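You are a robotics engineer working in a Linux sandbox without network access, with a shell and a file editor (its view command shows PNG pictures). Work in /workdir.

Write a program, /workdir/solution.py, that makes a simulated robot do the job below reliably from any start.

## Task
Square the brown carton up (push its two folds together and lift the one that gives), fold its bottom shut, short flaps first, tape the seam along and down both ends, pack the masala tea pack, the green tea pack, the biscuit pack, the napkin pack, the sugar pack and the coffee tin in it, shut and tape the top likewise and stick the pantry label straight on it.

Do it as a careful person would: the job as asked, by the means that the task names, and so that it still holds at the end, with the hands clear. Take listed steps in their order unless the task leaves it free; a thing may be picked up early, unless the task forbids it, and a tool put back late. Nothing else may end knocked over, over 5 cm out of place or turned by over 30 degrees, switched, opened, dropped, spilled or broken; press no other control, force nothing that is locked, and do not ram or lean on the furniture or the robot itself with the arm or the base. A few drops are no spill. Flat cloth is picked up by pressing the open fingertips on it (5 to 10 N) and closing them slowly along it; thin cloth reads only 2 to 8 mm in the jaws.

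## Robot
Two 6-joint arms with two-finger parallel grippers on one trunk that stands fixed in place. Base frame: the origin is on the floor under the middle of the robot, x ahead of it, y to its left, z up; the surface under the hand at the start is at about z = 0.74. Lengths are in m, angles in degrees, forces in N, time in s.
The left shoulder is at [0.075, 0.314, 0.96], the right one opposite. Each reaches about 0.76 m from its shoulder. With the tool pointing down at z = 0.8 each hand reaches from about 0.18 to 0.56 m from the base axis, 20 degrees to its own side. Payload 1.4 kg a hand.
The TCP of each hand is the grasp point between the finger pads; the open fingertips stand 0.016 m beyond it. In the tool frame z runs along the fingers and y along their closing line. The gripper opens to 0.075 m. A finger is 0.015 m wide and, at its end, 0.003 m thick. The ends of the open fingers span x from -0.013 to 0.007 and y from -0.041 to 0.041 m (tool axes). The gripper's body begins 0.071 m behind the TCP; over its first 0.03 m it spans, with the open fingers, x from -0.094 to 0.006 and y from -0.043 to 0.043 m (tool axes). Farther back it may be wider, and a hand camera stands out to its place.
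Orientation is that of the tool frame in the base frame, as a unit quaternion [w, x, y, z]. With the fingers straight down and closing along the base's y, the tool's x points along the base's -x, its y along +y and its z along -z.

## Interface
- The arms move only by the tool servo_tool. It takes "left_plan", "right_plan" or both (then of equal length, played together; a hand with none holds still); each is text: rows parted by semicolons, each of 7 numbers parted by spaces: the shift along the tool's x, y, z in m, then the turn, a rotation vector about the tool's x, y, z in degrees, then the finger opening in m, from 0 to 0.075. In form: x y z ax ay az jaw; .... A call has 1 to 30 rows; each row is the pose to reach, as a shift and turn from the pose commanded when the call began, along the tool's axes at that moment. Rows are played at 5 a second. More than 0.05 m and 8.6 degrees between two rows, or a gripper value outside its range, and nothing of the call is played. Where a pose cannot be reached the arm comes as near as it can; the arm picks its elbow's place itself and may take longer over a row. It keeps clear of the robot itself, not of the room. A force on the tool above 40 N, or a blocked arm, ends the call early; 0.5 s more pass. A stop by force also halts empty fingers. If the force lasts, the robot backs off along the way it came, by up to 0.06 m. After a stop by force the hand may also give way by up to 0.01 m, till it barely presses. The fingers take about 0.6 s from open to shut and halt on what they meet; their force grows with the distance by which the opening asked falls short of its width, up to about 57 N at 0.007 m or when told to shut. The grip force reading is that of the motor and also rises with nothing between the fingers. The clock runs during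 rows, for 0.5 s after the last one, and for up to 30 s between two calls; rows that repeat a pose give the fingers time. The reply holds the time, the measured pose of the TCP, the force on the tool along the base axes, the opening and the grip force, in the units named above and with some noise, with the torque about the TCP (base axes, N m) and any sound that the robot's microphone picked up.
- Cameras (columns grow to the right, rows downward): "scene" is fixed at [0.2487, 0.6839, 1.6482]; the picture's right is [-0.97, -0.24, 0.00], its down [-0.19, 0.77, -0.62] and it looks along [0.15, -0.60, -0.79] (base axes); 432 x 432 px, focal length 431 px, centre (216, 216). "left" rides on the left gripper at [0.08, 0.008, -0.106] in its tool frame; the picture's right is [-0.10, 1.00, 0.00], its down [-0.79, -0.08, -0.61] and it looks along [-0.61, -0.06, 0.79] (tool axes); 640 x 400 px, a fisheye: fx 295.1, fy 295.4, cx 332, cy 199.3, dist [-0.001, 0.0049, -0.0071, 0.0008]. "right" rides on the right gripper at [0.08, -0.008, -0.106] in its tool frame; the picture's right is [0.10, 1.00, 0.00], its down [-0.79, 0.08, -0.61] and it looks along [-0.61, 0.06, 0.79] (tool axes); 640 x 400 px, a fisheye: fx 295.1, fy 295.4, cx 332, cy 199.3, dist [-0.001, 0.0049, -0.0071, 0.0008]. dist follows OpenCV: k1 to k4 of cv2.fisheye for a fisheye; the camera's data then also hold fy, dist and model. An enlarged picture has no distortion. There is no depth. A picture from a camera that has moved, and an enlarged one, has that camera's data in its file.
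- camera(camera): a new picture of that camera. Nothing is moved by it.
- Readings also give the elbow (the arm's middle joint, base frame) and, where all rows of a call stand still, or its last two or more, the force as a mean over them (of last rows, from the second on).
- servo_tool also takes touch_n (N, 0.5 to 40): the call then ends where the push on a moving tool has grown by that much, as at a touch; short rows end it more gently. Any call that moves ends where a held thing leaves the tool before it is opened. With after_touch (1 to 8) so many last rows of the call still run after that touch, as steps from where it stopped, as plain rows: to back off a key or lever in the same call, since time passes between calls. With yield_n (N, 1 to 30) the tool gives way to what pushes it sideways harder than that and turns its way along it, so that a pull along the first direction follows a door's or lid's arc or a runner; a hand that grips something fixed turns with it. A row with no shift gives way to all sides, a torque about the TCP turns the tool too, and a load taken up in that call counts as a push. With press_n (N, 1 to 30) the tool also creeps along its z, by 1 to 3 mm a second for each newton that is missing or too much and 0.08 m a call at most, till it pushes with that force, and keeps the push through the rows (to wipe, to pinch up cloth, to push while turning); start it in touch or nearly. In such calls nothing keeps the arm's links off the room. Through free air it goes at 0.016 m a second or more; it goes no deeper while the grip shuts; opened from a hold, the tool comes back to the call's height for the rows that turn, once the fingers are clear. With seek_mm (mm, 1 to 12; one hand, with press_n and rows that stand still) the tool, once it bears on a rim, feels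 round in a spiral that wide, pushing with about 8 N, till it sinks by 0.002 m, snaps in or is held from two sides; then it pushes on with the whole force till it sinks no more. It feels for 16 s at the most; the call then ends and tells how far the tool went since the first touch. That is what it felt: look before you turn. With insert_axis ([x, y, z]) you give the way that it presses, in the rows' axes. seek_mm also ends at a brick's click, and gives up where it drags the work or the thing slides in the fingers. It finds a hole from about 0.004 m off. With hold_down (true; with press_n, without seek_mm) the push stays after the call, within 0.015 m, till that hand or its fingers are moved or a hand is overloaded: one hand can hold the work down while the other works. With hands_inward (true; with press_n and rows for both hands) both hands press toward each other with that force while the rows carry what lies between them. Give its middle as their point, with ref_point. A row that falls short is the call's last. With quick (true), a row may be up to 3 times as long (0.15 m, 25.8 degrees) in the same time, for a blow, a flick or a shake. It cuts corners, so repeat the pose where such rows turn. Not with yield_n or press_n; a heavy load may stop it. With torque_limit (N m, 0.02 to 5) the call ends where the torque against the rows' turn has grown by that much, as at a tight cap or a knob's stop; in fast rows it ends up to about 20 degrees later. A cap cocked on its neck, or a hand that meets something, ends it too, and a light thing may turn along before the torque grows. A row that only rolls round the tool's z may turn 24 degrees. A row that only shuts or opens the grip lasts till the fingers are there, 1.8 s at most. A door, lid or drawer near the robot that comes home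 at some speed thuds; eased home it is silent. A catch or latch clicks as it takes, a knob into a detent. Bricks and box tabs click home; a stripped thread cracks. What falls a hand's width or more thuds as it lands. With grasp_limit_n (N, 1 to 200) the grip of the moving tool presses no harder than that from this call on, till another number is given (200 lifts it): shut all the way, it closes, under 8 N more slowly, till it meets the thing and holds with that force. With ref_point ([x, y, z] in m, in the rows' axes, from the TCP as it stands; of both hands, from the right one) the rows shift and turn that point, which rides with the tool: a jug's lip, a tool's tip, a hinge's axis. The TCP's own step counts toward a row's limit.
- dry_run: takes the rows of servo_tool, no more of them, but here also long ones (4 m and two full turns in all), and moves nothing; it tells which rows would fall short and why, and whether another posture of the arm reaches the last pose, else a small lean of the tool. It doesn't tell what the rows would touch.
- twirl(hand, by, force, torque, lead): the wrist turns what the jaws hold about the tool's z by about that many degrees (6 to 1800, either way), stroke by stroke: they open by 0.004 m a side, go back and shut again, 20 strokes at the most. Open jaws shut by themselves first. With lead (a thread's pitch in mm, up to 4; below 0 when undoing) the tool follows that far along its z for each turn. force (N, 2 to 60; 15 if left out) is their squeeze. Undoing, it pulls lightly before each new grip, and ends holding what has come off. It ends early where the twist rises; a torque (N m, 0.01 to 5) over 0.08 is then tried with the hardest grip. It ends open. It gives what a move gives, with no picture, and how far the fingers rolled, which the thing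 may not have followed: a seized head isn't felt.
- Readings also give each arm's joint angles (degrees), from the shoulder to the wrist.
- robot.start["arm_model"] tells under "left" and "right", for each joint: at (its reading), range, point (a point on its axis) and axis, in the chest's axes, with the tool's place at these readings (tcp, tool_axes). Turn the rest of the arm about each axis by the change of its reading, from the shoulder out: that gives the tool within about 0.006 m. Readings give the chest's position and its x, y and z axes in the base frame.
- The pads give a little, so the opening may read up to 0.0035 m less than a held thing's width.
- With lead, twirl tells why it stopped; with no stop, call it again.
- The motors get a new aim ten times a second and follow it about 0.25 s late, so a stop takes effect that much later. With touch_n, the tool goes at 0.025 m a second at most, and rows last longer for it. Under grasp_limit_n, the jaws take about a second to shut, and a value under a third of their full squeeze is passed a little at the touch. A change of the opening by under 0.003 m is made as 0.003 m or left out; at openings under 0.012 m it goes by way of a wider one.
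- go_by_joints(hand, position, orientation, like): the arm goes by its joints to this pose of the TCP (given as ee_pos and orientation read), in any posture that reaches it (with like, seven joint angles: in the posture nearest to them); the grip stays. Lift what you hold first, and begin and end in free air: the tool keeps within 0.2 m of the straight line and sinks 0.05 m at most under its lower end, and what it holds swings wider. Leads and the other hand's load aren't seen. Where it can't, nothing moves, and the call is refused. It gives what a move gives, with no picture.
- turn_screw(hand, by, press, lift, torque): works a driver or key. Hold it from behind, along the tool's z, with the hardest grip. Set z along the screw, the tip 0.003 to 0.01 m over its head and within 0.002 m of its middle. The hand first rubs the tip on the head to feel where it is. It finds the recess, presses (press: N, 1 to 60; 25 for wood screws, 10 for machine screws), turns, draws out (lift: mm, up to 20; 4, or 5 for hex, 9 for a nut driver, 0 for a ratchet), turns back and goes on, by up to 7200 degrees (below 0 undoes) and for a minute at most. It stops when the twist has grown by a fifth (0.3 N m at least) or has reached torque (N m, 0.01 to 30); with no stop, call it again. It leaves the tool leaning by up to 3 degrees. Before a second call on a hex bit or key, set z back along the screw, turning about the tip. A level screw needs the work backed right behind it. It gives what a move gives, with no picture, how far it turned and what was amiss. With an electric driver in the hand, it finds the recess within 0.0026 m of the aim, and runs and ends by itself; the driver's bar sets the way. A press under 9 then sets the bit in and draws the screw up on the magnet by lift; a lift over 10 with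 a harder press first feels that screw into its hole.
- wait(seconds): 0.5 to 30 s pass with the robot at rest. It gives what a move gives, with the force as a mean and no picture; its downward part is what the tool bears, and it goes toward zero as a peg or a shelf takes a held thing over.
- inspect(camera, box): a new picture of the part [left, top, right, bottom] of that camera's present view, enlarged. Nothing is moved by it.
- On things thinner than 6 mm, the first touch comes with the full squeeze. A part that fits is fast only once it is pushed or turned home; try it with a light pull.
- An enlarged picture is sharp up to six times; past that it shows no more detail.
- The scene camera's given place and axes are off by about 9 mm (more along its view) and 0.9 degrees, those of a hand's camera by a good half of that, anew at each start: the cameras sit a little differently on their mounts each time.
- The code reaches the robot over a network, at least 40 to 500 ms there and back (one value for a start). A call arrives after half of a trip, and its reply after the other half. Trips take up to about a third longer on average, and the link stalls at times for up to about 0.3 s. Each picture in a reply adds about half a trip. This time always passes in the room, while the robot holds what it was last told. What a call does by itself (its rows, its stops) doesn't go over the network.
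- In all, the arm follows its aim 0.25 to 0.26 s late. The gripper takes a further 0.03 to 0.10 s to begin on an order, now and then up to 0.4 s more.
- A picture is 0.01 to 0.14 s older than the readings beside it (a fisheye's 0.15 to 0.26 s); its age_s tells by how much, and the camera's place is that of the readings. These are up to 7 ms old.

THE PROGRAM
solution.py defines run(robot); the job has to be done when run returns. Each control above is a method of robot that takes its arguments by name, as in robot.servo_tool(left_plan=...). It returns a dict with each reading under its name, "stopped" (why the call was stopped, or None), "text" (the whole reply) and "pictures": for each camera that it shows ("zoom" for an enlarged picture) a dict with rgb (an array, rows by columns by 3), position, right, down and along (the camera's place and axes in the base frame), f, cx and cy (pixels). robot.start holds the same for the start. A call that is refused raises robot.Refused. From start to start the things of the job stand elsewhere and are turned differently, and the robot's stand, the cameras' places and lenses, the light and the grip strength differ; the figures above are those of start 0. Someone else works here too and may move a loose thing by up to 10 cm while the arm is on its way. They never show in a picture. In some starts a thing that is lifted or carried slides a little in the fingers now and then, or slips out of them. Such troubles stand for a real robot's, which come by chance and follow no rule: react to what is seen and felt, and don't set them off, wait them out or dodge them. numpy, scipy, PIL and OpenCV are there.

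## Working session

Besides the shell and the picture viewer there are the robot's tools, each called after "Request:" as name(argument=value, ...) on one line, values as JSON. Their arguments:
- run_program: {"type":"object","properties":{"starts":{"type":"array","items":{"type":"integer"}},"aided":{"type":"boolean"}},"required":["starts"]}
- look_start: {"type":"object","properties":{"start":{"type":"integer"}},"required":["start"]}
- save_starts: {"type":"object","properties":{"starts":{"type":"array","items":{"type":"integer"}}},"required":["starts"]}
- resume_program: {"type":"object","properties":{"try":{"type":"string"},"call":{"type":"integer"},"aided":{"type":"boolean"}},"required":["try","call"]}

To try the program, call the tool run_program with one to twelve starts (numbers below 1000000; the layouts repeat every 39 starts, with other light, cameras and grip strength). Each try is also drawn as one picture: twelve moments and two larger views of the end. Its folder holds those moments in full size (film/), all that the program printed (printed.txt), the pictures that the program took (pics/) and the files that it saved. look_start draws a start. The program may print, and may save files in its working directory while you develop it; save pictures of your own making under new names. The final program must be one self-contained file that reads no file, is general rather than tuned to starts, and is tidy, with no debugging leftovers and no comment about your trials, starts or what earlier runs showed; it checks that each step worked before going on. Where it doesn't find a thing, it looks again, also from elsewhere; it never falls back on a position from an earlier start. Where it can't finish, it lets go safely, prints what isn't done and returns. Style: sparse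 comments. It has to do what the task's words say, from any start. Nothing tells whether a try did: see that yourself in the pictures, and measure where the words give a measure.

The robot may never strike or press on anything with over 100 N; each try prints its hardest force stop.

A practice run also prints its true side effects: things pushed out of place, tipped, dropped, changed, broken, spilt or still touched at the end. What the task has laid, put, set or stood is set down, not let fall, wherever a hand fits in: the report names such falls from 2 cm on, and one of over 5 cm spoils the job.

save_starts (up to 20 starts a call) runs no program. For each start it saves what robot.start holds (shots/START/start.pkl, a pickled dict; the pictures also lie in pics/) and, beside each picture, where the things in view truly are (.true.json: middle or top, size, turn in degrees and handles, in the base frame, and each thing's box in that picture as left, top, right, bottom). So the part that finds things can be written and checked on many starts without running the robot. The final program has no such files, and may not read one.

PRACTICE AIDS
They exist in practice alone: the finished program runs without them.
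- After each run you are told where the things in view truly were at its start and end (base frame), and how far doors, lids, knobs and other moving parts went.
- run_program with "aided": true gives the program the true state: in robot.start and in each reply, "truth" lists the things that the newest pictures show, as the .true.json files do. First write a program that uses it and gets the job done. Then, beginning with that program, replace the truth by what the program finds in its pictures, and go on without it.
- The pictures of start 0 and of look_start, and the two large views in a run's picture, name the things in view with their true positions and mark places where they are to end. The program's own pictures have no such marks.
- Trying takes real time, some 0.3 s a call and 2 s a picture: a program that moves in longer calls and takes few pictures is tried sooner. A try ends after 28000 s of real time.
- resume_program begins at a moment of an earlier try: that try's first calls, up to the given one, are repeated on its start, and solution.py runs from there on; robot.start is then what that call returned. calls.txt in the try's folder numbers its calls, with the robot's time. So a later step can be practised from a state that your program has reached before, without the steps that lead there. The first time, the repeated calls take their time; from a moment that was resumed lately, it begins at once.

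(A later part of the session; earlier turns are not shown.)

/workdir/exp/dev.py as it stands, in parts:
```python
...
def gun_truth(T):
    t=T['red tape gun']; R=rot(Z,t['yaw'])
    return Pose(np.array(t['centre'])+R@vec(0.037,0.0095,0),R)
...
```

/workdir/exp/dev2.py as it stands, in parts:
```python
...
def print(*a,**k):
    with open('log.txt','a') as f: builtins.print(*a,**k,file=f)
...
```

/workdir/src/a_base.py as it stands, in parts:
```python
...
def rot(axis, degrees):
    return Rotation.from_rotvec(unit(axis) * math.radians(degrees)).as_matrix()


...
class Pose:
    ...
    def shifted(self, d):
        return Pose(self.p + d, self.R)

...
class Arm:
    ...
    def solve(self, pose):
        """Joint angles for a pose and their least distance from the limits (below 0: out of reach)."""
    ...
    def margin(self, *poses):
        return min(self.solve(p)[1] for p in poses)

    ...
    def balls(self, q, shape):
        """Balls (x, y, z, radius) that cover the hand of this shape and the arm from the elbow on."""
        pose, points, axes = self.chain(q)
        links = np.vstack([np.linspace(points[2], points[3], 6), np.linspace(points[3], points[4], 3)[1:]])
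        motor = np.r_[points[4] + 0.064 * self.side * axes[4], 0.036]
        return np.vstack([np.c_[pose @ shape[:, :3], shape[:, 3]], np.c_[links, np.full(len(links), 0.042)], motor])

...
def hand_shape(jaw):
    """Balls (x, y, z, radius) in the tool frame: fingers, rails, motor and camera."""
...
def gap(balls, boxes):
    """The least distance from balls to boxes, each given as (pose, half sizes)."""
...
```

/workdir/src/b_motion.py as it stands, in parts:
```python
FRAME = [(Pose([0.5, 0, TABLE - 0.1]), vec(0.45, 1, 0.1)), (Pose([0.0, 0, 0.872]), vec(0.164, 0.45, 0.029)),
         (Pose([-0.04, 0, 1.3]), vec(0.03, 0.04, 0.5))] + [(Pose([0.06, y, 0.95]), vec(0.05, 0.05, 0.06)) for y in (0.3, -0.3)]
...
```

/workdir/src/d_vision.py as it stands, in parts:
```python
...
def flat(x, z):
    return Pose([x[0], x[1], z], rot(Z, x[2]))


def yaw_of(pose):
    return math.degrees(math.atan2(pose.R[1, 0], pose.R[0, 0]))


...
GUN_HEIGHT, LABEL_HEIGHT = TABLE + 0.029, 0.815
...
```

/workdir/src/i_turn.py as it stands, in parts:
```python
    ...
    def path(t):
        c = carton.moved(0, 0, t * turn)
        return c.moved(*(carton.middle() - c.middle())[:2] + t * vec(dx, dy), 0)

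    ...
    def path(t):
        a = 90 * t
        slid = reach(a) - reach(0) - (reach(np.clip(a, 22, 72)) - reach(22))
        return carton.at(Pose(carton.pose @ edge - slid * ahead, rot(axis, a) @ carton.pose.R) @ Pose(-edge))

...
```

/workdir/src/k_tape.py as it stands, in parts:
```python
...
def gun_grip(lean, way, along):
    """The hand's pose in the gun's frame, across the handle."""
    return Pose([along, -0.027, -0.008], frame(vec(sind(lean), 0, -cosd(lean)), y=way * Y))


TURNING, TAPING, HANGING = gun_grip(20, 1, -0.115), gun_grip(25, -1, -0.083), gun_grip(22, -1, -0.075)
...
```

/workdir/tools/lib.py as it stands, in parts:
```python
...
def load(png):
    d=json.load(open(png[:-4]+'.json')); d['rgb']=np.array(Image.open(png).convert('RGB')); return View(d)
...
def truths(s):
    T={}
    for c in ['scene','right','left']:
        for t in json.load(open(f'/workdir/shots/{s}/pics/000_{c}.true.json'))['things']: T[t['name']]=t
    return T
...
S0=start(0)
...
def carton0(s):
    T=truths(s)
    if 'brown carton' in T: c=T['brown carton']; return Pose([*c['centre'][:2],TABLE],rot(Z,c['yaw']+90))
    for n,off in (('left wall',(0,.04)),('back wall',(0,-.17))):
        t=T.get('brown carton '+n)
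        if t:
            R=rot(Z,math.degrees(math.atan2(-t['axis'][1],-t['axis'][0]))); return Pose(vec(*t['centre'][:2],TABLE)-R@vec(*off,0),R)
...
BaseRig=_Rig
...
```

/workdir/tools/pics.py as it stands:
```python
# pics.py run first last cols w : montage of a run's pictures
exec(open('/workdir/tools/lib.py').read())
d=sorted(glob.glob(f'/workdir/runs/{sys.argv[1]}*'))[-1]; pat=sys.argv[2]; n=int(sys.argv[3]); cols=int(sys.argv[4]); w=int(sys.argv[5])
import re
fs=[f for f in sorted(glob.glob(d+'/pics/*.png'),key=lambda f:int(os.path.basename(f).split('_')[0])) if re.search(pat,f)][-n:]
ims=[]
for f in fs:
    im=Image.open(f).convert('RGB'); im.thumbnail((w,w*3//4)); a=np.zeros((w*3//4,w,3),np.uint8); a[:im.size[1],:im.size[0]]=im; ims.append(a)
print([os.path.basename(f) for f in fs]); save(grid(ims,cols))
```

```bash
cd /workdir && cat > /tmp/t.py <<'EOF'
import sys; sys.path.insert(0,'/workdir/tools')
from lib import *
import re,glob
class Rb: start=S0
g=BaseRig(Rb); A=g.arm['right']
G={}
for s in range(39):
    T=truths(s)
    if 'red tape gun' in T: G[s]=T['red tape gun']
for f in glob.glob('/workdir/runs/*/stock.pkl'):
    s=int(f.split('start')[1].split('/')[0])%39
    if s not in G:
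        T=pickle.load(open(f,'rb'))[3]
        if 'red tape gun' in T: G[s]=T['red tape gun']
pickle.dump(G,open('/workdir/tools/guns.pkl','wb'))
for s in range(39):
    P=carton0(s); o=f'{s} sheet {P.p[:2].round(2)} {yaw_of(P):.0f}'
    if s in G:
        K=gun_truth({'red tape gun':G[s]}); o+=f" gun {K.p[:2].round(2)} {yaw_of(K):.0f} rel {(K.p-P.p)[:2].round(2)} turn {A.margin(K@TURNING):.0f}"
    if s not in G or A.margin(K@TURNING)<12: print(o)
print(len(G))
EOF
python3 /tmp/t.py
```

```text
3 sheet [ 0.33 -0.02] -3
14 sheet [ 0.43 -0.15] 0
15 sheet [0.36 0.03] 9
19 sheet [ 0.37 -0.12] 2
20 sheet [ 0.52 -0.09] -4
21 sheet [ 0.46 -0.21] -2 gun [ 0.61 -0.61] 7 rel [ 0.16 -0.4 ] turn -7
23 sheet [ 0.48 -0.02] 0
24 sheet [ 0.34 -0.02] 18
27 sheet [ 0.48 -0.15] -4
28 sheet [ 0.46 -0.08] -9
29 sheet [ 0.35 -0.1 ] 7
31 sheet [ 0.39 -0.09] 13
32 sheet [ 0.43 -0.13] 21
33 sheet [ 0.36 -0.  ] -6
34 sheet [ 0.49 -0.15] 13
35 sheet [ 0.35 -0.12] 10
36 sheet [ 0.48 -0.02] 0
37 sheet [ 0.34 -0.04] 13
38 sheet [ 0.41 -0.08] -5
21
```

```bash
cd /workdir && cat > /tmp/t.py <<'EOF'
import sys; sys.path.insert(0,'/workdir/tools')
from lib import *
class Rb: start=S0
g=BaseRig(Rb); A=g.arm['right']
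G=pickle.load(open('/workdir/tools/guns.pkl','rb'))
K={s:gun_truth({'red tape gun':t}) for s,t in G.items()}
print([(s,*(K[s].p-carton0(s).p)[:2].round(2).tolist(),round(yaw_of(K[s]))) for s in sorted(K)])
for x,y,yaw in ((.617,-.61,7),(.617,-.61,21),(.68,-.49,10),(.68,-.49,-10),(.66,-.56,12),(.66,-.56,-10)):
    P=flat((x,y,yaw),GUN_HEIGHT); print(x,y,yaw)
    for along in (-.115,-.145,-.17):
        print('  ',along,*['|'+' '.join(f"{A.margin(*[(P@Pose([along,-.027,-.008],rot(X,-roll)@gun_grip(lean,1,0).R)).shifted(u*Z) for u in (0,.06)]):3.0f}" for lean in (20,30,40)) for roll in (0,10,20)])
print([round(1000*gap(A.balls(A.solve(flat((.55,-.45,0),GUN_HEIGHT)@gun_grip(l,1,-.17))[0],hand_shape(.06))[18:],FRAME[:1])) for l in (20,30,40,45)])
EOF
python3 /tmp/t.py
```

```text
[(0, 0.1, -0.36, 25), (1, 0.05, -0.38, 5), (2, 0.05, -0.41, 10), (4, 0.16, -0.43, 5), (5, 0.14, -0.42, 11), (6, 0.03, -0.35, 30), (7, 0.19, -0.33, 15), (8, 0.2, -0.34, -1), (9, 0.19, -0.43, 26), (10, 0.16, -0.44, 8), (11, 0.1, -0.39, -6), (12, 0.03, -0.39, 7), (13, 0.09, -0.35, 28), (16, 0.07, -0.41, 11), (17, 0.05, -0.41, 10), (18, 0.05, -0.37, 4), (21, 0.16, -0.4, 7), (22, 0.05, -0.45, -4), (25, 0.14, -0.47, 19), (26, 0.12, -0.46, 0), (30, 0.17, -0.4, 13)]
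0.617 -0.61 7
   -0.115 |-17  17  48 | 18  50  62 | 50  62  65
   -0.145 |  5  36  57 | 40  58  63 | 59  66  68
   -0.17 | 22  44  56 | 47  60  62 | 62  67  66
0.617 -0.61 21
   -0.115 |-60 -35 -13 |-14   9  28 | 28  49  55
   -0.145 |-44 -23  -3 |  1  21  38 | 43  53  52
   -0.17 |-33 -14   3 | 13  31  45 | 53  51  50
0.68 -0.49 10
   -0.115 | -7  32  60 | 21  58  64 | 46  63  66
   -0.145 | 19  51  63 | 46  63  68 | 59  67  70
   -0.17 | 38  54  62 | 51  66  69 | 63  71  69
0.68 -0.49 -10
   -0.115 | 28  60  68 | 36  64  69 | 43  64  68
   -0.145 | 46  65  73 | 50  69  71 | 54  70  69
   -0.17 | 51  69  66 | 55  73  64 | 59  73  62
0.66 -0.56 12
   -0.115 |-35   1  34 |  1  34  59 | 33  59  62
   -0.145 |-11  22  52 | 24  55  63 | 56  64  66
   -0.17 |  7  38  56 | 42  58  63 | 60  67  67
0.66 -0.56 -10
   -0.115 | 13  56  65 | 28  62  67 | 42  63  67
   -0.145 | 42  61  70 | 49  67  72 | 56  69  71
   -0.17 | 47  65  72 | 54  71  68 | 60  73  64
[38, 36, 33, 24]
```

```bash
cd /workdir && grep -E "grasp_gun|down a|Trying|^grip|shown" runs/104_start45/log.txt | cut -c1-170 | head -24; tail -4 runs/104_start45/gun.txt | cut -c1-150; awk '$1>=884 && $1<=912' runs/104_start45/trace.txt | cut -c1-75
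```

```text
t803 c374 grasp_gun True w 0.0218 gun [0.481, -0.333, 0.769] 31 err [13, 16] 0.7 
t824 c385 grasp_gun True w 0.0218 gun [0.469, -0.338, 0.769] 46 err [4, 15] 2.5 
  shown a22 tcp[-80, -38, -19] true[-11, -221, 17] C[367, -40, 927] F [2, -2, -2]  
grip [-0.0838, -0.0277, -0.0124] x[0.94, 0.03, 0.35] z[0.35, -0.01, -0.94] 0.87 true [-0.0795, -0.0384, -0.0189] x[0.93, 0.01, 0.37] z[0.37, 0.0, -0.93]
  down a21 tcp[-69, -23, -8] true[163, -307, -158] C[367, -39, 927] F [-1, 0, 4]  
t1066 c477 grasp_gun True w 0.0218 gun [0.473, -0.337, 0.769] 45 err [4, 14] 2.5 
  shown a22 tcp[-78, -38, -16] true[-8, -221, 20] C[364, -39, 927] F [-2, 2, -8]  
grip [-0.0831, -0.0268, -0.0123] x[0.93, 0.01, 0.37] z[0.37, -0.01, -0.93] 0.85 true [-0.0785, -0.0379, -0.0163] x[0.93, 0.01, 0.37] z[0.37, 0.01, -0.93]
  down a21 tcp[-69, -22, -8] true[204, -287, -157] C[365, -39, 927] F [-2, 0, 5]  
t2047 c881 grasp_gun True w 0.0218 gun [0.472, -0.337, 0.769] 46 err [3, 14] 2.5 
  shown a22 tcp[-82, -37, -17] true[-7, -221, 18] C[359, -33, 843] F [1, -1, -1]  
grip [-0.0864, -0.0263, -0.0079] x[0.93, 0.02, 0.36] z[0.36, -0.02, -0.93] 0.88 true [-0.0818, -0.0374, -0.017] x[0.93, 0.02, 0.38] z[0.38, 0.01, -0.93]
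  down a-2 tcp[-159, -23, -3] true[249, -250, 9] C[359, -32, 843] F [-4, 0, 6]  
Trying again to tape the top from one end: the tape gun was held up.
t2184 c932 grasp_gun False w 0.0746 gun [0.53, -0.265, 0.769] 44 err [21, 24] -3.6 
t2207 c943 grasp_gun False w 0.0746 gun [0.532, -0.266, 0.769] 44 err [22, 23] -3.9 
t2230 c954 grasp_gun False w 0.0746 gun [0.525, -0.272, 0.769] 44 err [15, 17] -4.2 
t2253 c965 grasp_gun False w 0.0746 gun [0.523, -0.277, 0.769] 43 err [13, 12] -5.2 
t2276 c976 grasp_gun False w 0.0746 gun [0.539, -0.266, 0.769] 42 err [30, 24] -6.2 
t2298 c987 grasp_gun False w 0.0746 gun [0.543, -0.268, 0.769] 41 err [34, 21] -7.2 
Trying again to tape the top from one end: the tape gun could not be turned.
t2336 c1003 grasp_gun False w 0.0746 gun [0.528, -0.265, 0.769] 45 err [19, 24] -3.1 
t2359 c1014 grasp_gun False w 0.0746 gun [0.529, -0.265, 0.769] 45 err [20, 24] -3.3 
t2382 c1025 grasp_gun False w 0.0746 gun [0.523, -0.27, 0.769] 45 err [13, 19] -3.2 
  [2, 197, -6] a21 tcp[-82, -38, -3] true[8, 199, -8] C[365, -39, 927] F [-1, -3, -6]  
  [2, 197, -22] a21 tcp[-82, -37, -3] true[9, 200, -24] C[365, -39, 927] F [-1, -2, -5]  
  [40, -183, -16] a5 tcp[-168, -38, -8] true[-24, -142, -89] C[359, -32, 843] F [0, -5, 6]  
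  [56, -176, -7] a-1 tcp[-167, -39, -8] true[-24, -142, -89] C[359, -32, 843] F [-1, -7, 12]  
884 t2059 tape_once>travel r[389,-352,1019]F[1,-1,-1]w22 M [0.359, -0.032, 
885 t2063 see_grip>travel l[312,-152,998]F[-3,3,-3]w75 M [0.359, -0.033, 0.
888 t2067 hold_flaps>travel l[358,64,946]F[3,-1,0]w75 M [0.359, -0.032, 0.7
889 t2068 hold_flaps>settle l[354,63,944]F[2,0,1]w75 M [0.359, -0.032, 0.79
890 t2072 tape_once>hold_flaps l[352,69,858]F[1,0,13]w64 M [0.359, -0.032, 
891 t2074 lay_strip>travel r[401,-342,964]F[0,-3,5]w23 M [0.359, -0.031, 0.
892 t2076 lay_strip>go r[404,-327,973]F[0,-5,6]w22 M [0.359, -0.031, 0.792]
893 t2078 lay_strip>go r[392,-315,982]F[-1,-7,12]w22 M [0.359, -0.031, 0.79
894 t2081 lay_strip>go r[394,-315,1040]F[1,-1,-6]w22 M [0.359, -0.031, 0.79
895 t2086 put_gun>travel r[440,-399,964]F[-2,1,-7]w22 M [0.359, -0.031, 0.7
896 t2090 put_gun>travel r[428,-420,816]F[-5,4,-3]w22 M [0.359, -0.031, 0.7
897 t2092 tape_once>put_gun r[430,-420,772]F[-3,1,-2]w22 M [0.359, -0.031, 
898 t2093 put_gun>settle r[430,-418,772]F[0,-1,-5]w22 M [0.359, -0.031, 0.7
899 t2094 put_gun>settle r[431,-417,775]F[3,-2,-6]w22 M [0.359, -0.031, 0.7
900 t2096 tape_once>put_gun r[423,-418,763]F[-4,0,6]w22 M [0.359, -0.031, 0
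901 t2099 put_gun>release_gun r[430,-409,841]F[-2,2,-1]w73 M [0.359, -0.031
902 t2101 attempt>get_clear l[337,85,899]F[-1,1,-1]w44 M [0.353, -0.022, 0.
903 t2103 attempt>get_clear r[430,-411,920]F[2,-1,-1]w73 M [0.353, -0.022, 
904 t2109 rest>travel l[291,460,1031]F[0,0,1]w75 M [0.353, -0.022, 0.792] r
905 t2110 rest>travel l[309,460,1012]F[-1,-4,-3]w75 M [0.353, -0.022, 0.792
906 t2115 rest>travel r[311,-461,1011]F[1,0,-1]w73 M [0.353, -0.022, 0.792]
907 t2118 overview>travel l[253,107,1074]F[2,-1,3]w75 M [0.353, -0.022, 0.7
908 t2123 overview>travel r[236,-97,1008]F[0,-1,2]w73 M [0.353, -0.022, 0.7
911 t2128 meet>travel l[331,156,808]F[-1,0,-1]w27 M [0.353, -0.022, 0.792] 
912 t2134 meet>travel r[363,-178,808]F[0,-1,-1]w0 M [0.353, -0.022, 0.792] 
```

```bash
cd /workdir && ls runs/104_start45/pics | head -5; ls runs/104_start45/pics/*.png | wc -l; grep -c camera runs/104_start45/calls.txt; awk '/camera/{n++} $1==886||$1==887||$1==909{print $1,n}' runs/104_start45/calls.txt; grep -n "def hand_view" -A10 tools/lib.py; sed -n 1,106p src/d_vision.py
```

```text
000_left.json
000_left.png
000_right.json
000_right.png
000_scene.json
200
197
886 135
887 136
909 137
58:def hand_view(g,png,hand='left',jaw=OPEN):
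59-    v=load(png); v.hand,v.jaw,v.read=hand,jaw,v.pose@g.given[hand].inv(); return g.place(v)
60-def rig_at(run,tag):
61-    c,n,(g,S)=thaw(pickle.load(open(f'/workdir/runs/{run}/mark_{tag}.pkl','rb'))); return g,S


# Colours are (log red/green, log blue/green) against the table's grey: two ends of a range and its width.
TINTS = {'grey': ((0.03, -0.04), (-0.04, 0.06), 0.07), 'card': ((0.2, -0.27), (0.32, -0.47), 0.08),
         'red': ((0.35, -0.14), (1.3, -0.12), 0.17), 'green': ((-0.2, -0.25), (-0.7, -0.55), 0.11),
         'orange': ((0.42, -0.58), (0.58, -1.2), 0.09), 'yellow': ((0.18, -0.62), (0.26, -1.4), 0.08),
         'blue': ((-0.16, 0.22), (-0.6, 0.55), 0.1)}
CORNERS = np.array(list(itertools.product((-1, 1), repeat=3)), float)
TABLETOP = np.stack(np.meshgrid(np.arange(0.14, 0.92, 0.005), np.arange(-0.76, 0.56, 0.005), [0.0], indexing='ij'), -1)[:, :, 0]


def table_colour(views):
    """The median colour of the bare table in these pictures."""
    points = TABLETOP[24:100:2, 50:230:2] + TABLE * Z
    colours = np.vstack([v.sample(points)[v.sample(points, v.free.astype(np.uint8)) > 0] for v in views]).astype(float)
    return np.median(colours[np.ptp(colours, axis=1) < 0.3 * colours.max(1)], axis=0)


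class Patch(View):
    """Part of a hand's picture, sorted by colour: round a point without distortion, or on given points."""

    def __init__(self, view, grey, centre=None, radius=None, size=128, points=None):
        if points is None:
            d = centre - view.pose.p
            R, spread = frame(d, x=view.pose.R[:, 0]), min(radius / math.sqrt(max(d @ d - radius ** 2, 1e-6)), 2.0)
            super().__init__(dict(rgb=view.rgb, position=view.pose.p, along=R[:, 2], right=R[:, 0], f=size / 2 / spread, cx=size / 2, cy=size / 2))
            points = view.pose.p + self.rays(np.stack(np.indices((size, size))[::-1], -1))
        self.rgb = view.sample(points, cv2.GaussianBlur(view.rgb, (0, 0), 0.6))
        self.free = view.sample(points, view.free.astype(np.float32)) > 0.99
        logs = np.log((self.rgb + 6.0) / (grey + 6.0))
        self.tint = logs[..., ::2] - logs[..., 1:2]
        self.light = logs[..., 1]
        self.dark = np.clip((-0.75 - logs.max(2)) / 0.2 + 0.5, 0, 1)
        plain = self.free & (self.like('grey') > 0.5) & (self.dark < 0.5)
        self.light = self.light - (np.clip(np.median(self.light[plain]), -0.3, 0.2) if plain.sum() > 200 else 0)
        self.white = np.clip((self.light - 0.13) / 0.14, 0, 1) * (np.linalg.norm(self.tint, axis=2) < 0.3)
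        self.cream = self.white * np.clip((self.tint[..., 0] - self.tint[..., 1] - 0.035) / 0.03, 0, 1) * np.clip((0.42 - self.light) / 0.1, 0, 1)
        self.table = self.like('grey') * (1 - self.white) * np.clip((self.light + 0.6) / 0.3, 0, 1)

    def like(self, *names):
        """For each pixel, from 0 to 1, whether it has one of these colours."""
        total = 0
        for name in names:
            a, b, width = map(np.array, TINTS[name])
            t = np.clip((self.tint - a) @ (b - a) / ((b - a) @ (b - a)), 0, 1)
            total = np.maximum(total, np.clip(1.5 - np.linalg.norm(self.tint - a - t[..., None] * (b - a), axis=2) / width, 0, 1))
        return total

    def cover(self, parts):
        mask = np.zeros(self.free.shape, np.uint8)
        for part in parts:
            cv2.fillConvexPoly(mask, cv2.convexHull(np.clip(self.project(part) * 16, -1e5, 1e5).astype(np.int32)), 1, shift=4)
        return mask


def climb(score, x, step, finest=0.05):
    """Pattern search for the highest score."""
    x, step, best, size = np.array(x, float), np.array(step, float), score(x), 1.0
    random = np.random.default_rng(0)
    while size > finest:
        before = best
        for d in np.vstack([np.eye(len(x)), random.normal(size=(len(x), len(x))) * 0.6]) * step * size:
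            for sign in (1, -1):
                moved = False
                while (s := score(x + sign * d)) > best:
                    x, best, moved = x + sign * d, s, True
                if moved:
                    break
        size *= 0.5 if best <= before + 1e-4 * abs(before) else 0.9
    return x, best


class Fit:
    """Moves a shape of convex parts till it covers the most evidence (+1 for the thing, -1 against it, 0 unknown).
    With a doubt, only the first part minds evidence against it that is stronger than that."""

    def __init__(self, patches, evidence, shape, starts, step, prior=None, doubt=None):
        maps = [(evidence(p) * p.free).astype(np.float32) for p in patches]
        area = sum(p.cover(shape(starts[0])).sum() for p in patches) + 1.0
        layers = [(p, m, None) for p, m in zip(patches, maps)]
        if doubt:
            layers = [layer for p, m, _ in layers for layer in ((p, np.maximum(m, -doubt), None), (p, np.minimum(m + doubt, 0), 1))]

        def score(x):
            parts = shape(x)
            return sum(np.vdot(p.cover(parts[:n]), m) for p, m, n in layers) / area - (prior(x) if prior else 0)

        def mean(pairs):
            return sum(np.vdot(c, m) for c, m in pairs) / (sum(np.vdot(c, np.abs(m)) for c, m in pairs) + 30)

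        starts = sorted(starts, key=score, reverse=True)[:3]
        rough = max((climb(score, x, step, 0.4) for x in starts), key=lambda r: r[1])[0]
        self.x = climb(score, rough, np.array(step) / 2, 0.07)[0]
        parts = shape(self.x)
        rings = [cv2.dilate(c, np.ones((9, 9), np.uint8)) - cv2.dilate(c, np.ones((3, 3), np.uint8)) for c in (p.cover(parts) for p in patches)]
        self.inside = mean([(p.cover(parts[:n]), m) for p, m, n in layers])
        self.quality = (self.inside - mean(list(zip(rings, maps)))) / 2


def flat(x, z):
    return Pose([x[0], x[1], z], rot(Z, x[2]))


def yaw_of(pose):
    return math.degrees(math.atan2(pose.R[1, 0], pose.R[0, 0]))
```

```bash
cd /workdir && python3 tools/pics.py 104_start45 '/(13[56])_' 2 2 480
```

```text
['135_right.png']
```

View /tmp/m.png

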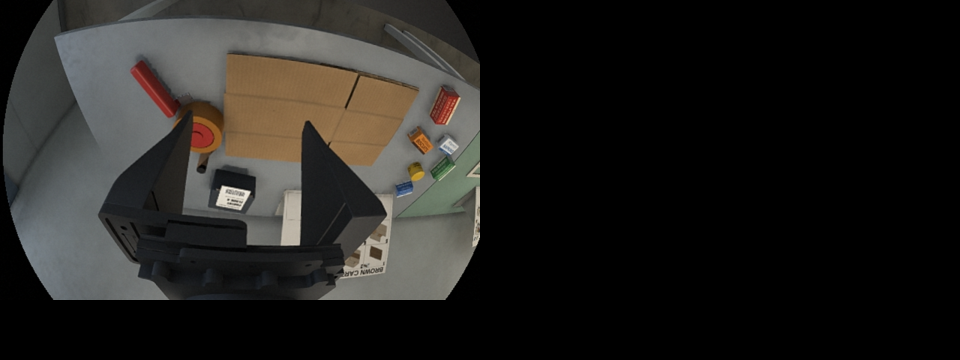

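```bash
cd /workdir && python3 tools/pics.py 104_start45 '/(88[67])_' 2 2 480
```

```text
['887_left.png']
```

View /tmp/m.png

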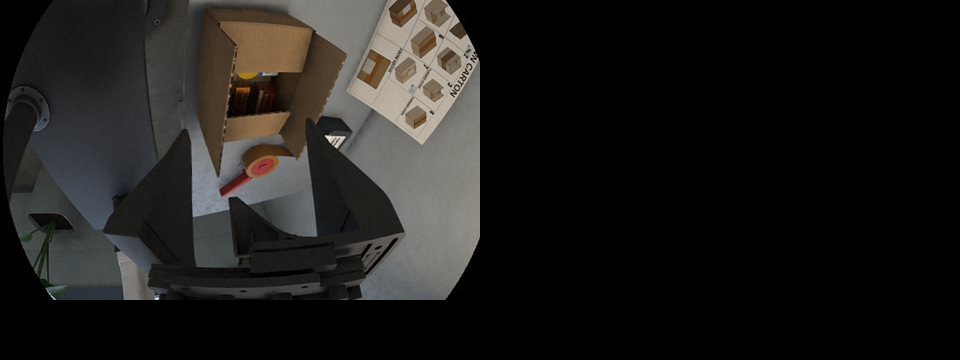

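```bash
cd /workdir && ls runs/104_start45/pics/*.png | xargs -n1 basename | sort -n | awk -F_ '$1>880 && $1<1000' | tr '\n' ' '; grep -n camera runs/104_start45/calls.txt | awk '{split($1,a,":"); if (a[2]>780 && a[2]<912) printf "%s ", a[2]}'
```

```text
887_left.png 888_right.png 903_left.png 904_right.png 919_left.png 920_right.png 934_left.png 935_right.png 939_right.png 951_left.png 952_right.png 975_left.png 976_right.png 984_left.png 985_right.png 988_right.png 992_right.png 994_right.png 996_right.png 998_right.png 783 784 796 797 810 811 823 824 839 840 855 856 869 870 874 886 887 909 910 
```

```bash
cd /workdir && python3 tools/pics.py 104_start45 '/(95[12])_' 2 2 480
```

```text
['951_left.png', '952_right.png']
```

View /tmp/m.png

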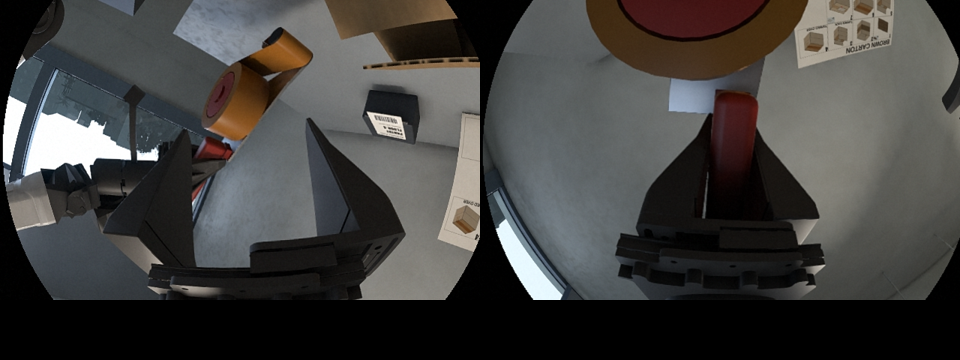

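```bash
cd /workdir && echo 41; awk '/gun call/{f=1} f' runs/104_start41/log.txt | cut -c1-200 | head -14; echo 40; awk '/tshort call/{f=1} f' runs/104_start40/log.txt | cut -c1-200 | head -12;  awk '$1>=846 && $1<=861' runs/104_start40/trace.txt | cut -c1-190; echo 56; awk '/packed call/{f=1} f' runs/104_start56/log.txt | cut -c1-200 | head -14
```

```text
41
[gun call 997 t=2578 real 2300]
label plan 0 (25, 0, 1) 1
label [0.5869, -0.3464, 0.8148] x[1.0, 0.01, 0.0] z[0.0, 0.0, 1.0] 0.8655402 [0.583, -0.345, 0.815]
  shut ([0.587, -0.345, 0.823], -89.0, 0, [0.076, 0.114, 0.0], [0.815, 0.83], 'inhand', [-1, 15, 52]) l F[0, 1, 0] w0.075 r F[-2, 0, 2] w0.0004 [] 
  peeled ([0.53, -0.341, 0.909], -89.0, 38, [0.076, 0.114, 0.0], [0.876, 0.942], 'inhand', [1, -11, 53]) l F[1, 0, 0] w0.075 r F[1, 1, -1] w0.0004 [] 
hanging [0.4086, -0.0203, 0.9327] x[-0.06, 0.78, -0.62] z[-0.05, 0.62, 0.78] [0.4064, -0.025, 0.9363] x[-0.1, 0.84, -0.53] z[-0.04, 0.53, 0.85] 0.4930535
  hang ([0.408, -0.024, 0.933], 5.0, 39, [0.076, 0.114, 0.0], [0.9, 0.966], 'inhand', [-2, -11, 53]) l F[0, 0, 0] w0.075 r F[-1, 0, 0] w0.0004 [] 
Trying again to stick the label on: the label was not found.
t2641 c1022 see_carton q0.86 at [0.365, -0.027, 0.792] yaw 5.1 err [0, 1, 1] -0.0 skew 0.0/-0.2 [90, 90, 85, 88] bb=90 bt=90 ft=90 lt=90 rt=90 
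label plan 0 (25, 0, 1) 1
label [0.5465, -0.3281, 0.8522] x[0.97, -0.24, 0.0] z[0.0, 0.0, 1.0] 0.55842465 [0.384, -0.16, 0.844]
Trying again to stick the label on: the label was not found.
t2680 c1038 see_carton q0.89 at [0.365, -0.026, 0.792] yaw 5.2 err [0, 2, 1] 0.1 skew 0.0/-0.2 [90, 90, 85, 88] bb=90 bt=90 ft=90 lt=90 rt=90 
label plan 0 (25, 0, 1) 1
40
[tshort call 842 t=2099 real 1866]
fold near -9 [0.3275, -0.0282, 0.843] x[-0.71, -0.61, 0.35] z[0.0, -0.5, -0.87] 41
stop -15 [0.5102, -0.0321, 0.8345] x[-0.97, -0.22, -0.13] z[0.0, 0.5, -0.87]
  near 2.2 0.051 l F[-10, 8, 16] w0.0 r F[10, 0, 6] w0.0 M [0.403, -0.032, 0.792] rv [-123, -9, -123] th 89 bb=90 bt=24 ft=12 lb=90 lt=82 
  near 3.2 0.048 l F[-12, 10, 19] w0.0 r F[8, -2, 5] w0.0 M [0.403, -0.032, 0.792] rv [-123, -10, -123] th 89 bb=90 bt=24 ft=14 lb=90 lt=82 
  near 4.2 0.041 l F[-9, 6, 22] w0.0 r F[13, -2, 6] w0.0 M [0.403, -0.033, 0.792] rv [-123, -10, -123] th 90 bb=90 bt=24 ft=19 lb=90 lt=83 
STOP c853 ['fold_long', 'fold_pair', 'crease_flap'] stopped in row 2 (left hand): the force on the tool passed its limit at 40 N (the readings are from after the stop); the commanded pose is now the m
  near 5.2 0.010 l F[1, -2, 3] w0.0 r F[6, 2, 0] w0.0 M [0.403, -0.034, 0.792] rv [-123, -10, -123] th 90 bb=90 bt=23 ft=47 lb=90 lt=87 rt=87 stopped in row 2 (left hand): the force on the too
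Trying again to fold the long top flaps: no free way for the right hand.
[('see_carton', 'scene.sight = look_round(rig, scene) if wider else overview('), ('overview', 'rig.travel(hand, vantage(rig, hand, points, scene.boxes()), '), ('travel', "raise Failed(f'no free way fo
846 t2112 fold_pair>crease_flap l[303,-51,943]F[-1,1,4]w0 r[495,-43,822]F[9,0,6]w0 M [0.402, -0.032, 0.792] rv [-123, -9, -123] th 89 bb=90 bt=23 lb=90 lt=81
847 t2113 fold_pair>crease_flap l[310,-49,941]F[-1,2,9]w0 r[493,-42,822]F[4,-1,6]w0 M [0.402, -0.032, 0.792] rv [-123, -9, -123] th 89 bb=90 bt=24 ft=4 lb=90 lt=81
848 t2115 fold_pair>crease_flap l[318,-47,939]F[-10,4,10]w0 r[491,-42,822]F[8,-2,7]w0 M [0.402, -0.032, 0.792] rv [-123, -9, -123] th 89 bb=90 bt=24 ft=8 lb=90 lt=81
849 t2116 fold_pair>crease_flap l[321,-46,939]F[-7,4,15]w0 r[493,-42,821]F[-2,-4,5]w0 M [0.402, -0.032, 0.792] rv [-123, -9, -123] th 89 bb=90 bt=24 ft=10 lb=90 lt=81
850 t2118 fold_pair>crease_flap l[326,-46,938]F[-10,8,16]w0 r[494,-42,821]F[10,0,6]w0 M [0.403, -0.032, 0.792] rv [-123, -9, -123] th 89 bb=90 bt=24 ft=12 lb=90 lt=82
851 t2119 fold_pair>crease_flap l[330,-45,937]F[-12,10,19]w0 r[494,-42,821]F[8,-2,5]w0 M [0.403, -0.032, 0.792] rv [-123, -10, -123] th 89 bb=90 bt=24 ft=14 lb=90 lt=82
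852 t2120 fold_pair>crease_flap l[336,-44,934]F[-9,6,22]w0 r[493,-42,822]F[13,-2,6]w0 M [0.403, -0.033, 0.792] rv [-123, -10, -123] th 90 bb=90 bt=24 ft=19 lb=90 lt=83
853 t2122 fold_pair>crease_flap l[357,-43,911]F[1,-2,3]w0 r[496,-44,824]F[6,2,0]w0 M [0.403, -0.034, 0.792] rv [-123, -10, -123] th 90 bb=90 bt=23 ft=47 lb=90 lt=87 rt=87
854 t2124 fold_pair>crease_flap l[348,-46,918]F[2,-1,4]w0 r[504,-35,830]F[-6,-3,-1]w0 M [0.403, -0.034, 0.792] rv [-122, -10, -123] th 90 bb=90 bt=21 ft=39 lb=90 lt=86 rt=87
855 t2126 fold_pair>crease_flap l[323,-46,954]F[2,-2,0]w0 r[495,-40,817]F[-2,0,7]w0 M [0.402, -0.034, 0.792] rv [-123, -10, -123] th 90 bb=90 bt=28 ft=24 lb=90 lt=85 rt=86
856 t2130 overview>travel l[271,120,935]F[1,-1,0]w75 M [0.402, -0.034, 0.792] rv [-122, -10, -123] th 90 bb=90 bt=28 lb=90 lt=85 rt=86
857 t2131 overview>travel l[268,119,938]F[1,0,1]w75 M [0.402, -0.034, 0.792] rv [-122, -10, -123] th 90 bb=90 bt=28 lb=90 lt=85 rt=86
858 t2137 attempt>get_clear l[267,119,1015]F[0,0,-2]w75 M [0.402, -0.034, 0.792] rv [-122, -10, -123] th 90 bb=90 bt=28 lb=90 lt=85 rt=86
859 t2140 attempt>get_clear r[455,-58,817]F[8,2,-1]w0 M [0.356, -0.066, 0.792] rv [-114, -24, -115] th 90 bb=90 bt=21 lb=90 lt=84 rt=86
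860 t2143 rest>travel l[310,460,1005]F[0,-2,-2]w75 M [0.356, -0.066, 0.792] rv [-114, -24, -115] th 90 bb=90 bt=21 lb=90 lt=84 rt=86
861 t2150 overview>travel l[267,120,940]F[3,1,1]w75 M [0.356, -0.066, 0.792] rv [-114, -24, -115] th 90 bb=90 bt=21 lb=90 lt=84 rt=86
56
[packed call 751 t=1861 real 1696]
t1890 c761 see_carton q0.85 at [0.379, -0.031, 0.792] yaw 1.7 err [-6, -2, 1] 0.6 skew 0.0/0.9 [0, 0, 0, 0] lb=90 
fold left -6 [0.3756, 0.0958, 0.843] x[-0.02, 1.0, 0.09] z[0.33, 0.09, -0.94] 42
stop 2 [0.378, -0.1745, 0.8349] x[-0.1, 0.82, 0.56] z[0.32, 0.56, -0.77]
  left 2.2 -0.004 l F[-2, 5, 2] w0.0 r F[2, -1, -2] w0.0 M [0.385, -0.03, 0.792] rv [-127, -2, -127] th 89 lb=90 rt=45 
t1918 c774 see_carton q0.88 at [0.379, -0.031, 0.792] yaw 2.3 err [-7, -1, 1] 1.2 skew 0.0/0.9 [0, 0, 23, 7] lb=90 rt=20 
fold right -5 [0.3837, -0.158, 0.843] x[-0.02, -1.0, 0.09] z[0.33, -0.09, -0.94] 42
stop 3 [0.3716, 0.1115, 0.8362] x[-0.5, -0.75, 0.43] z[0.0, -0.5, -0.87]
  right 2.2 -0.006 l F[0, 1, 1] w0.0 r F[-4, -6, 2] w0.0 M [0.386, -0.03, 0.792] rv [-127, -1, -127] th 89 lt=46 rb=90 rt=20 
t1958 c788 see_carton q0.87 at [0.381, -0.03, 0.792] yaw 1.3 err [-5, 0, 1] 0.2 skew 0.0/0.9 [0, 0, 25, 10] lb=90 lt=21 rt=20 
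fold right -5 [0.3837, -0.1568, 0.843] x[-0.02, -1.0, 0.09] z[0.33, -0.09, -0.94] 42
stop 3 [0.376, 0.1129, 0.8362] x[-0.5, -0.75, 0.43] z[0.0, -0.5, -0.87]
  right 2.2 -0.006 l F[-1, 0, 1] w0.0 r F[-3, -4, 2] w0.0 M [0.386, -0.03, 0.792] rv [-127, -1, -127] th 89 lt=47 rb=90 rt=20 
t1985 c801 see_carton q0.88 at [0.381, -0.03, 0.792] yaw 1.7 err [-5, 0, 1] 0.7 skew 0.0/0.9 [0, 0, 25, 10] fb=90 lt=23 rt=20 
```

```bash
cd /workdir && echo 47; awk '/strip3 call/{f=1} f' runs/104_start47/log.txt | cut -c1-200 | head -7;  awk '$1>=893 && $1<=900' runs/104_start47/trace.txt | cut -c1-160; echo 41; awk '/strip3 call/{f=1} f' runs/104_start41/log.txt | cut -c1-200 | head -6;  awk '$1>=886 && $1<=893' runs/104_start41/trace.txt | cut -c1-160; echo 56; grep -B3 -A4 "^STOP c712" runs/104_start56/log.txt | cut -c1-170;  awk '$1>=706 && $1<=714' runs/104_start56/trace.txt | cut -c1-70; echo 55; awk '$1>=115 && $1<=126' runs/104_start55/trace.txt | cut -c1-100
```

```text
47
[strip3 call 892 t=2209 real 2043]
tips right -13 [ 22.36877288   0.         -22.36877288] [0.0, 0.0, 0.0] x[-0.81, 0.3, 0.5] z[-0.14, 0.74, -0.66]
STOP c897 ['bring', 'shove', 'squeeze_along'] stopped in row 5 (left hand): the force on the tool passed its limit at 40 N (the readings are from after the stop); the commanded pose is now the measure
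t2236 c901 see_carton q0.94 at [0.366, -0.026, 0.792] yaw -46.2 err [-2, 6, 1] 1.1 skew 0.0/-0.5 [90, 90, 87, 85] bt=90 fb=90 ft=90 lt=90 rt=90 
t2271 c910 see_carton q0.94 at [0.359, -0.027, 0.792] yaw -90.1 err [-4, 7, 1] 0.9 skew 0.0/-0.5 [90, 90, 87, 85] bt=90 fb=90 ft=90 lb=90 lt=90 rt=90 
t2306 c921 see_carton q0.95 at [0.366, -0.032, 0.792] yaw -135.6 err [-2, 2, 1] 1.7 skew 0.0/-0.5 [90, 90, 87, 85] bb=90 bt=90 ft=90 lt=90 rt=90 
t2333 c930 see_carton q0.95 at [0.363, -0.032, 0.792] yaw -175.8 err [-5, 3, 1] 1.1 skew 0.0/-0.5 [90, 90, 87, 85] bt=90 ft=90 lt=90 rb=90 rt=90 
893 t2213 meet>travel l[340,135,805]F[-1,0,1]w27 M [0.367, -0.032, 0.792] rv [-124, -8, -124] th 90 bb=90 bt=90 fb=90 ft=90 rb=90 rt=90
894 t2215 meet>travel r[391,-194,805]F[-6,1,2]w0 M [0.367, -0.032, 0.792] rv [-123, -8, -124] th 90 bt=90 lb=90 lt=90 rb=90 rt=90
895 t2217 shove>squeeze_along l[340,108,806]F[-2,4,-1]w0 r[387,-167,804]F[4,-2,-2]w0 M [0.367, -0.032, 0.792] rv [-124, -8, -124] th 90 ft=90 lb=90 lt=90 rb=90 
896 t2221 shove>squeeze_along l[463,69,805]F[-7,6,1]w0 r[268,-129,803]F[-1,-4,-2]w0 M [0.368, -0.032, 0.792] rv [99, -43, 99] th 90 bt=90 lb=90 lt=90 rb=90 rt=9
897 t2223 shove>squeeze_along l[468,93,758]F[0,0,0]w0 r[242,-148,804]F[0,0,1]w0 M [0.368, -0.032, 0.792] rv [99, -43, 99] th 90 fb=90 lb=90 lt=90 rb=90 rt=90
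898 t2228 overview>travel l[276,45,1022]F[1,-1,1]w74 M [0.368, -0.032, 0.792] rv [99, -44, 99] th 90 bb=90 bt=90 fb=90 ft=90 lb=90 lt=90
899 t2236 overview>travel r[190,-167,1017]F[1,1,1]w74 M [0.368, -0.032, 0.791] rv [99, -44, 99] th 90 bt=90 fb=90 ft=90 lt=90 rt=90
41
[strip3 call 887 t=2279 real 2040]
tips right -7 [ 24.61223407   0.         -24.61223407] [0.0, 0.0, 0.0] x[-0.7, 0.3, 0.64] z[-0.2, 0.79, -0.59]
STOP c889 ['squeeze_along', 'meet', 'travel'] stopped in row 8 (right hand): the arm was blocked (forearm on something outside); the commanded pose is now the measured one [[-1, 59, 78, 80, 50, -2]]
t2307 c896 see_carton q0.92 at [0.367, -0.033, 0.792] yaw -41.4 err [1, 1, 1] 1.5 skew 0.0/-0.2 [90, 90, 88, 85] bt=90 ft=90 lb=90 lt=90 rt=90 
t2342 c906 see_carton q0.95 at [0.359, -0.029, 0.792] yaw -91.7 err [1, 2, 0] 0.2 skew 0.0/-0.2 [90, 90, 88, 85] bb=90 bt=90 ft=90 lb=90 lt=90 
t2373 c915 see_carton q0.93 at [0.362, -0.028, 0.792] yaw -128.7 err [1, 0, 1] 2.0 skew 0.0/-0.2 [90, 90, 88, 85] bt=90 ft=90 lb=90 lt=90 rt=90 
888 t2283 meet>travel l[338,140,804]F[-2,1,2]w27 M [0.347, -0.028, 0.791] rv [-127, -1, -127] th 90 bb=90 bt=90 ft=90 lt=90 rt=90
889 t2285 meet>travel r[358,-200,821]F[3,-1,0]w0 M [0.347, -0.028, 0.792] rv [-127, -2, -127] th 90 bb=90 bt=90 ft=90 lb=90 lt=90 rt=90
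890 t2288 shove>squeeze_along l[337,112,806]F[1,5,1]w0 r[355,-165,806]F[1,-3,0]w0 M [0.347, -0.026, 0.792] rv [-127, -2, -127] th 90 bb=90 bt=90 ft=90 lb=90 lt=
891 t2291 shove>squeeze_along l[456,70,804]F[-3,3,0]w0 r[262,-131,802]F[-1,-4,-5]w0 M [0.366, -0.034, 0.792] rv [102, -40, 102] th 90 bt=90 ft=90 lb=90 lt=90 rt
892 t2293 shove>squeeze_along l[483,88,801]F[-5,1,1]w0 r[235,-149,801]F[0,1,-1]w0 M [0.366, -0.034, 0.792] rv [102, -40, 102] th 90 bt=90 ft=90 lb=90 lt=90 rt=9
893 t2298 overview>travel l[236,77,1054]F[0,-1,1]w75 M [0.366, -0.034, 0.792] rv [102, -40, 102] th 90 bb=90 bt=90 ft=90 lb=90 lt=90
56
t1729 c697 see_carton q0.86 at [0.374, -0.013, 0.792] yaw -1.0 err [-4, -2, 1] 1.8 skew 0.0/0.9 [0, 0, 0, 0] lb=90 
t1757 c706 see_carton q0.90 at [0.367, -0.0, 0.792] yaw -3.3 err [-5, -3, 1] 0.4 skew 0.0/0.9 [0, 0, 0, 0] rb=90 
t1768 c709 see_good cof True err [5, -2] 0.0 
STOP c712 ['restage', 'w', 'pick'] stopped in row 3 (left hand): the force on the tool passed its limit at 40 N (the readings are from after the stop); the commanded pose
t1778 c713 pick cof left (40, 0.0, 0) False w 0.0655 inhand [-52, 6, 39] believed None 
t1783 c716 see_good cof True err [-6, 1] 0.0 
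t1809 c729 see_good cof True err [-8, 0] 0.0 
t1809 c729 drag cof left err [-4, 11] 0.0 
707 t1763 rest>travel r[309,-458,1008]F[0,3,-2]w74 M [0.372, 0.003, 0.
708 t1768 pick>travel l[694,188,829]F[-12,2,-1]w74 M [0.372, 0.002, 0.
710 t1770 restage>pick l[664,192,756]F[-4,1,4]w66 M [0.372, 0.002, 0.7
711 t1773 pick>settle l[662,191,755]F[6,-1,5]w66 M [0.372, 0.002, 0.79
712 t1774 restage>pick l[622,199,726]F[5,-2,-2]w66 M [0.372, 0.002, 0.
713 t1778 restage>pick l[653,190,769]F[-9,2,0]w66 M [0.372, 0.002, 0.7
714 t1782 drag>travel l[712,182,836]F[9,-2,1]w74 M [0.372, 0.003, 0.79
55
115 t241 overview>travel r[419,-186,924]F[0,1,0]w75 M [0.473, -0.182, 0.747] rv [0, 0, 22] th 2 
118 t244 slide_sheet>travel l[383,-46,805]F[0,0,1]w0 M [0.473, -0.182, 0.747] rv [0, 0, 22] th 2 
119 t245 make_room>slide_sheet l[383,-46,805]F[-2,2,-1]w0 M [0.473, -0.182, 0.747] rv [0, 0, 22] th 
120 t246 slide_sheet>touch l[384,-47,804]F[-2,2,0]w0 M [0.473, -0.182, 0.747] rv [0, 0, 22] th 2 
121 t249 slide_sheet>travel r[485,-302,806]F[-4,0,1]w0 M [0.473, -0.182, 0.747] rv [0, 0, 22] th 2 
122 t250 make_room>slide_sheet r[486,-302,785]F[-3,0,2]w0 M [0.473, -0.182, 0.747] rv [0, 0, 22] th 
123 t251 slide_sheet>touch r[485,-302,779]F[0,1,0]w0 M [0.473, -0.182, 0.747] rv [0, 0, 22] th 2 
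124 t252 slide_sheet>touch r[486,-302,775]F[0,0,1]w0 M [0.473, -0.182, 0.747] rv [0, 0, 22] th 2 
125 t254 slide_sheet>touch r[486,-302,771]F[0,-1,0]w0 M [0.473, -0.182, 0.747] rv [0, 0, 22] th 2 
126 t255 slide_sheet>touch r[486,-302,768]F[1,0,1]w0 M [0.473, -0.182, 0.748] rv [2, 0, 22] th 2 
```

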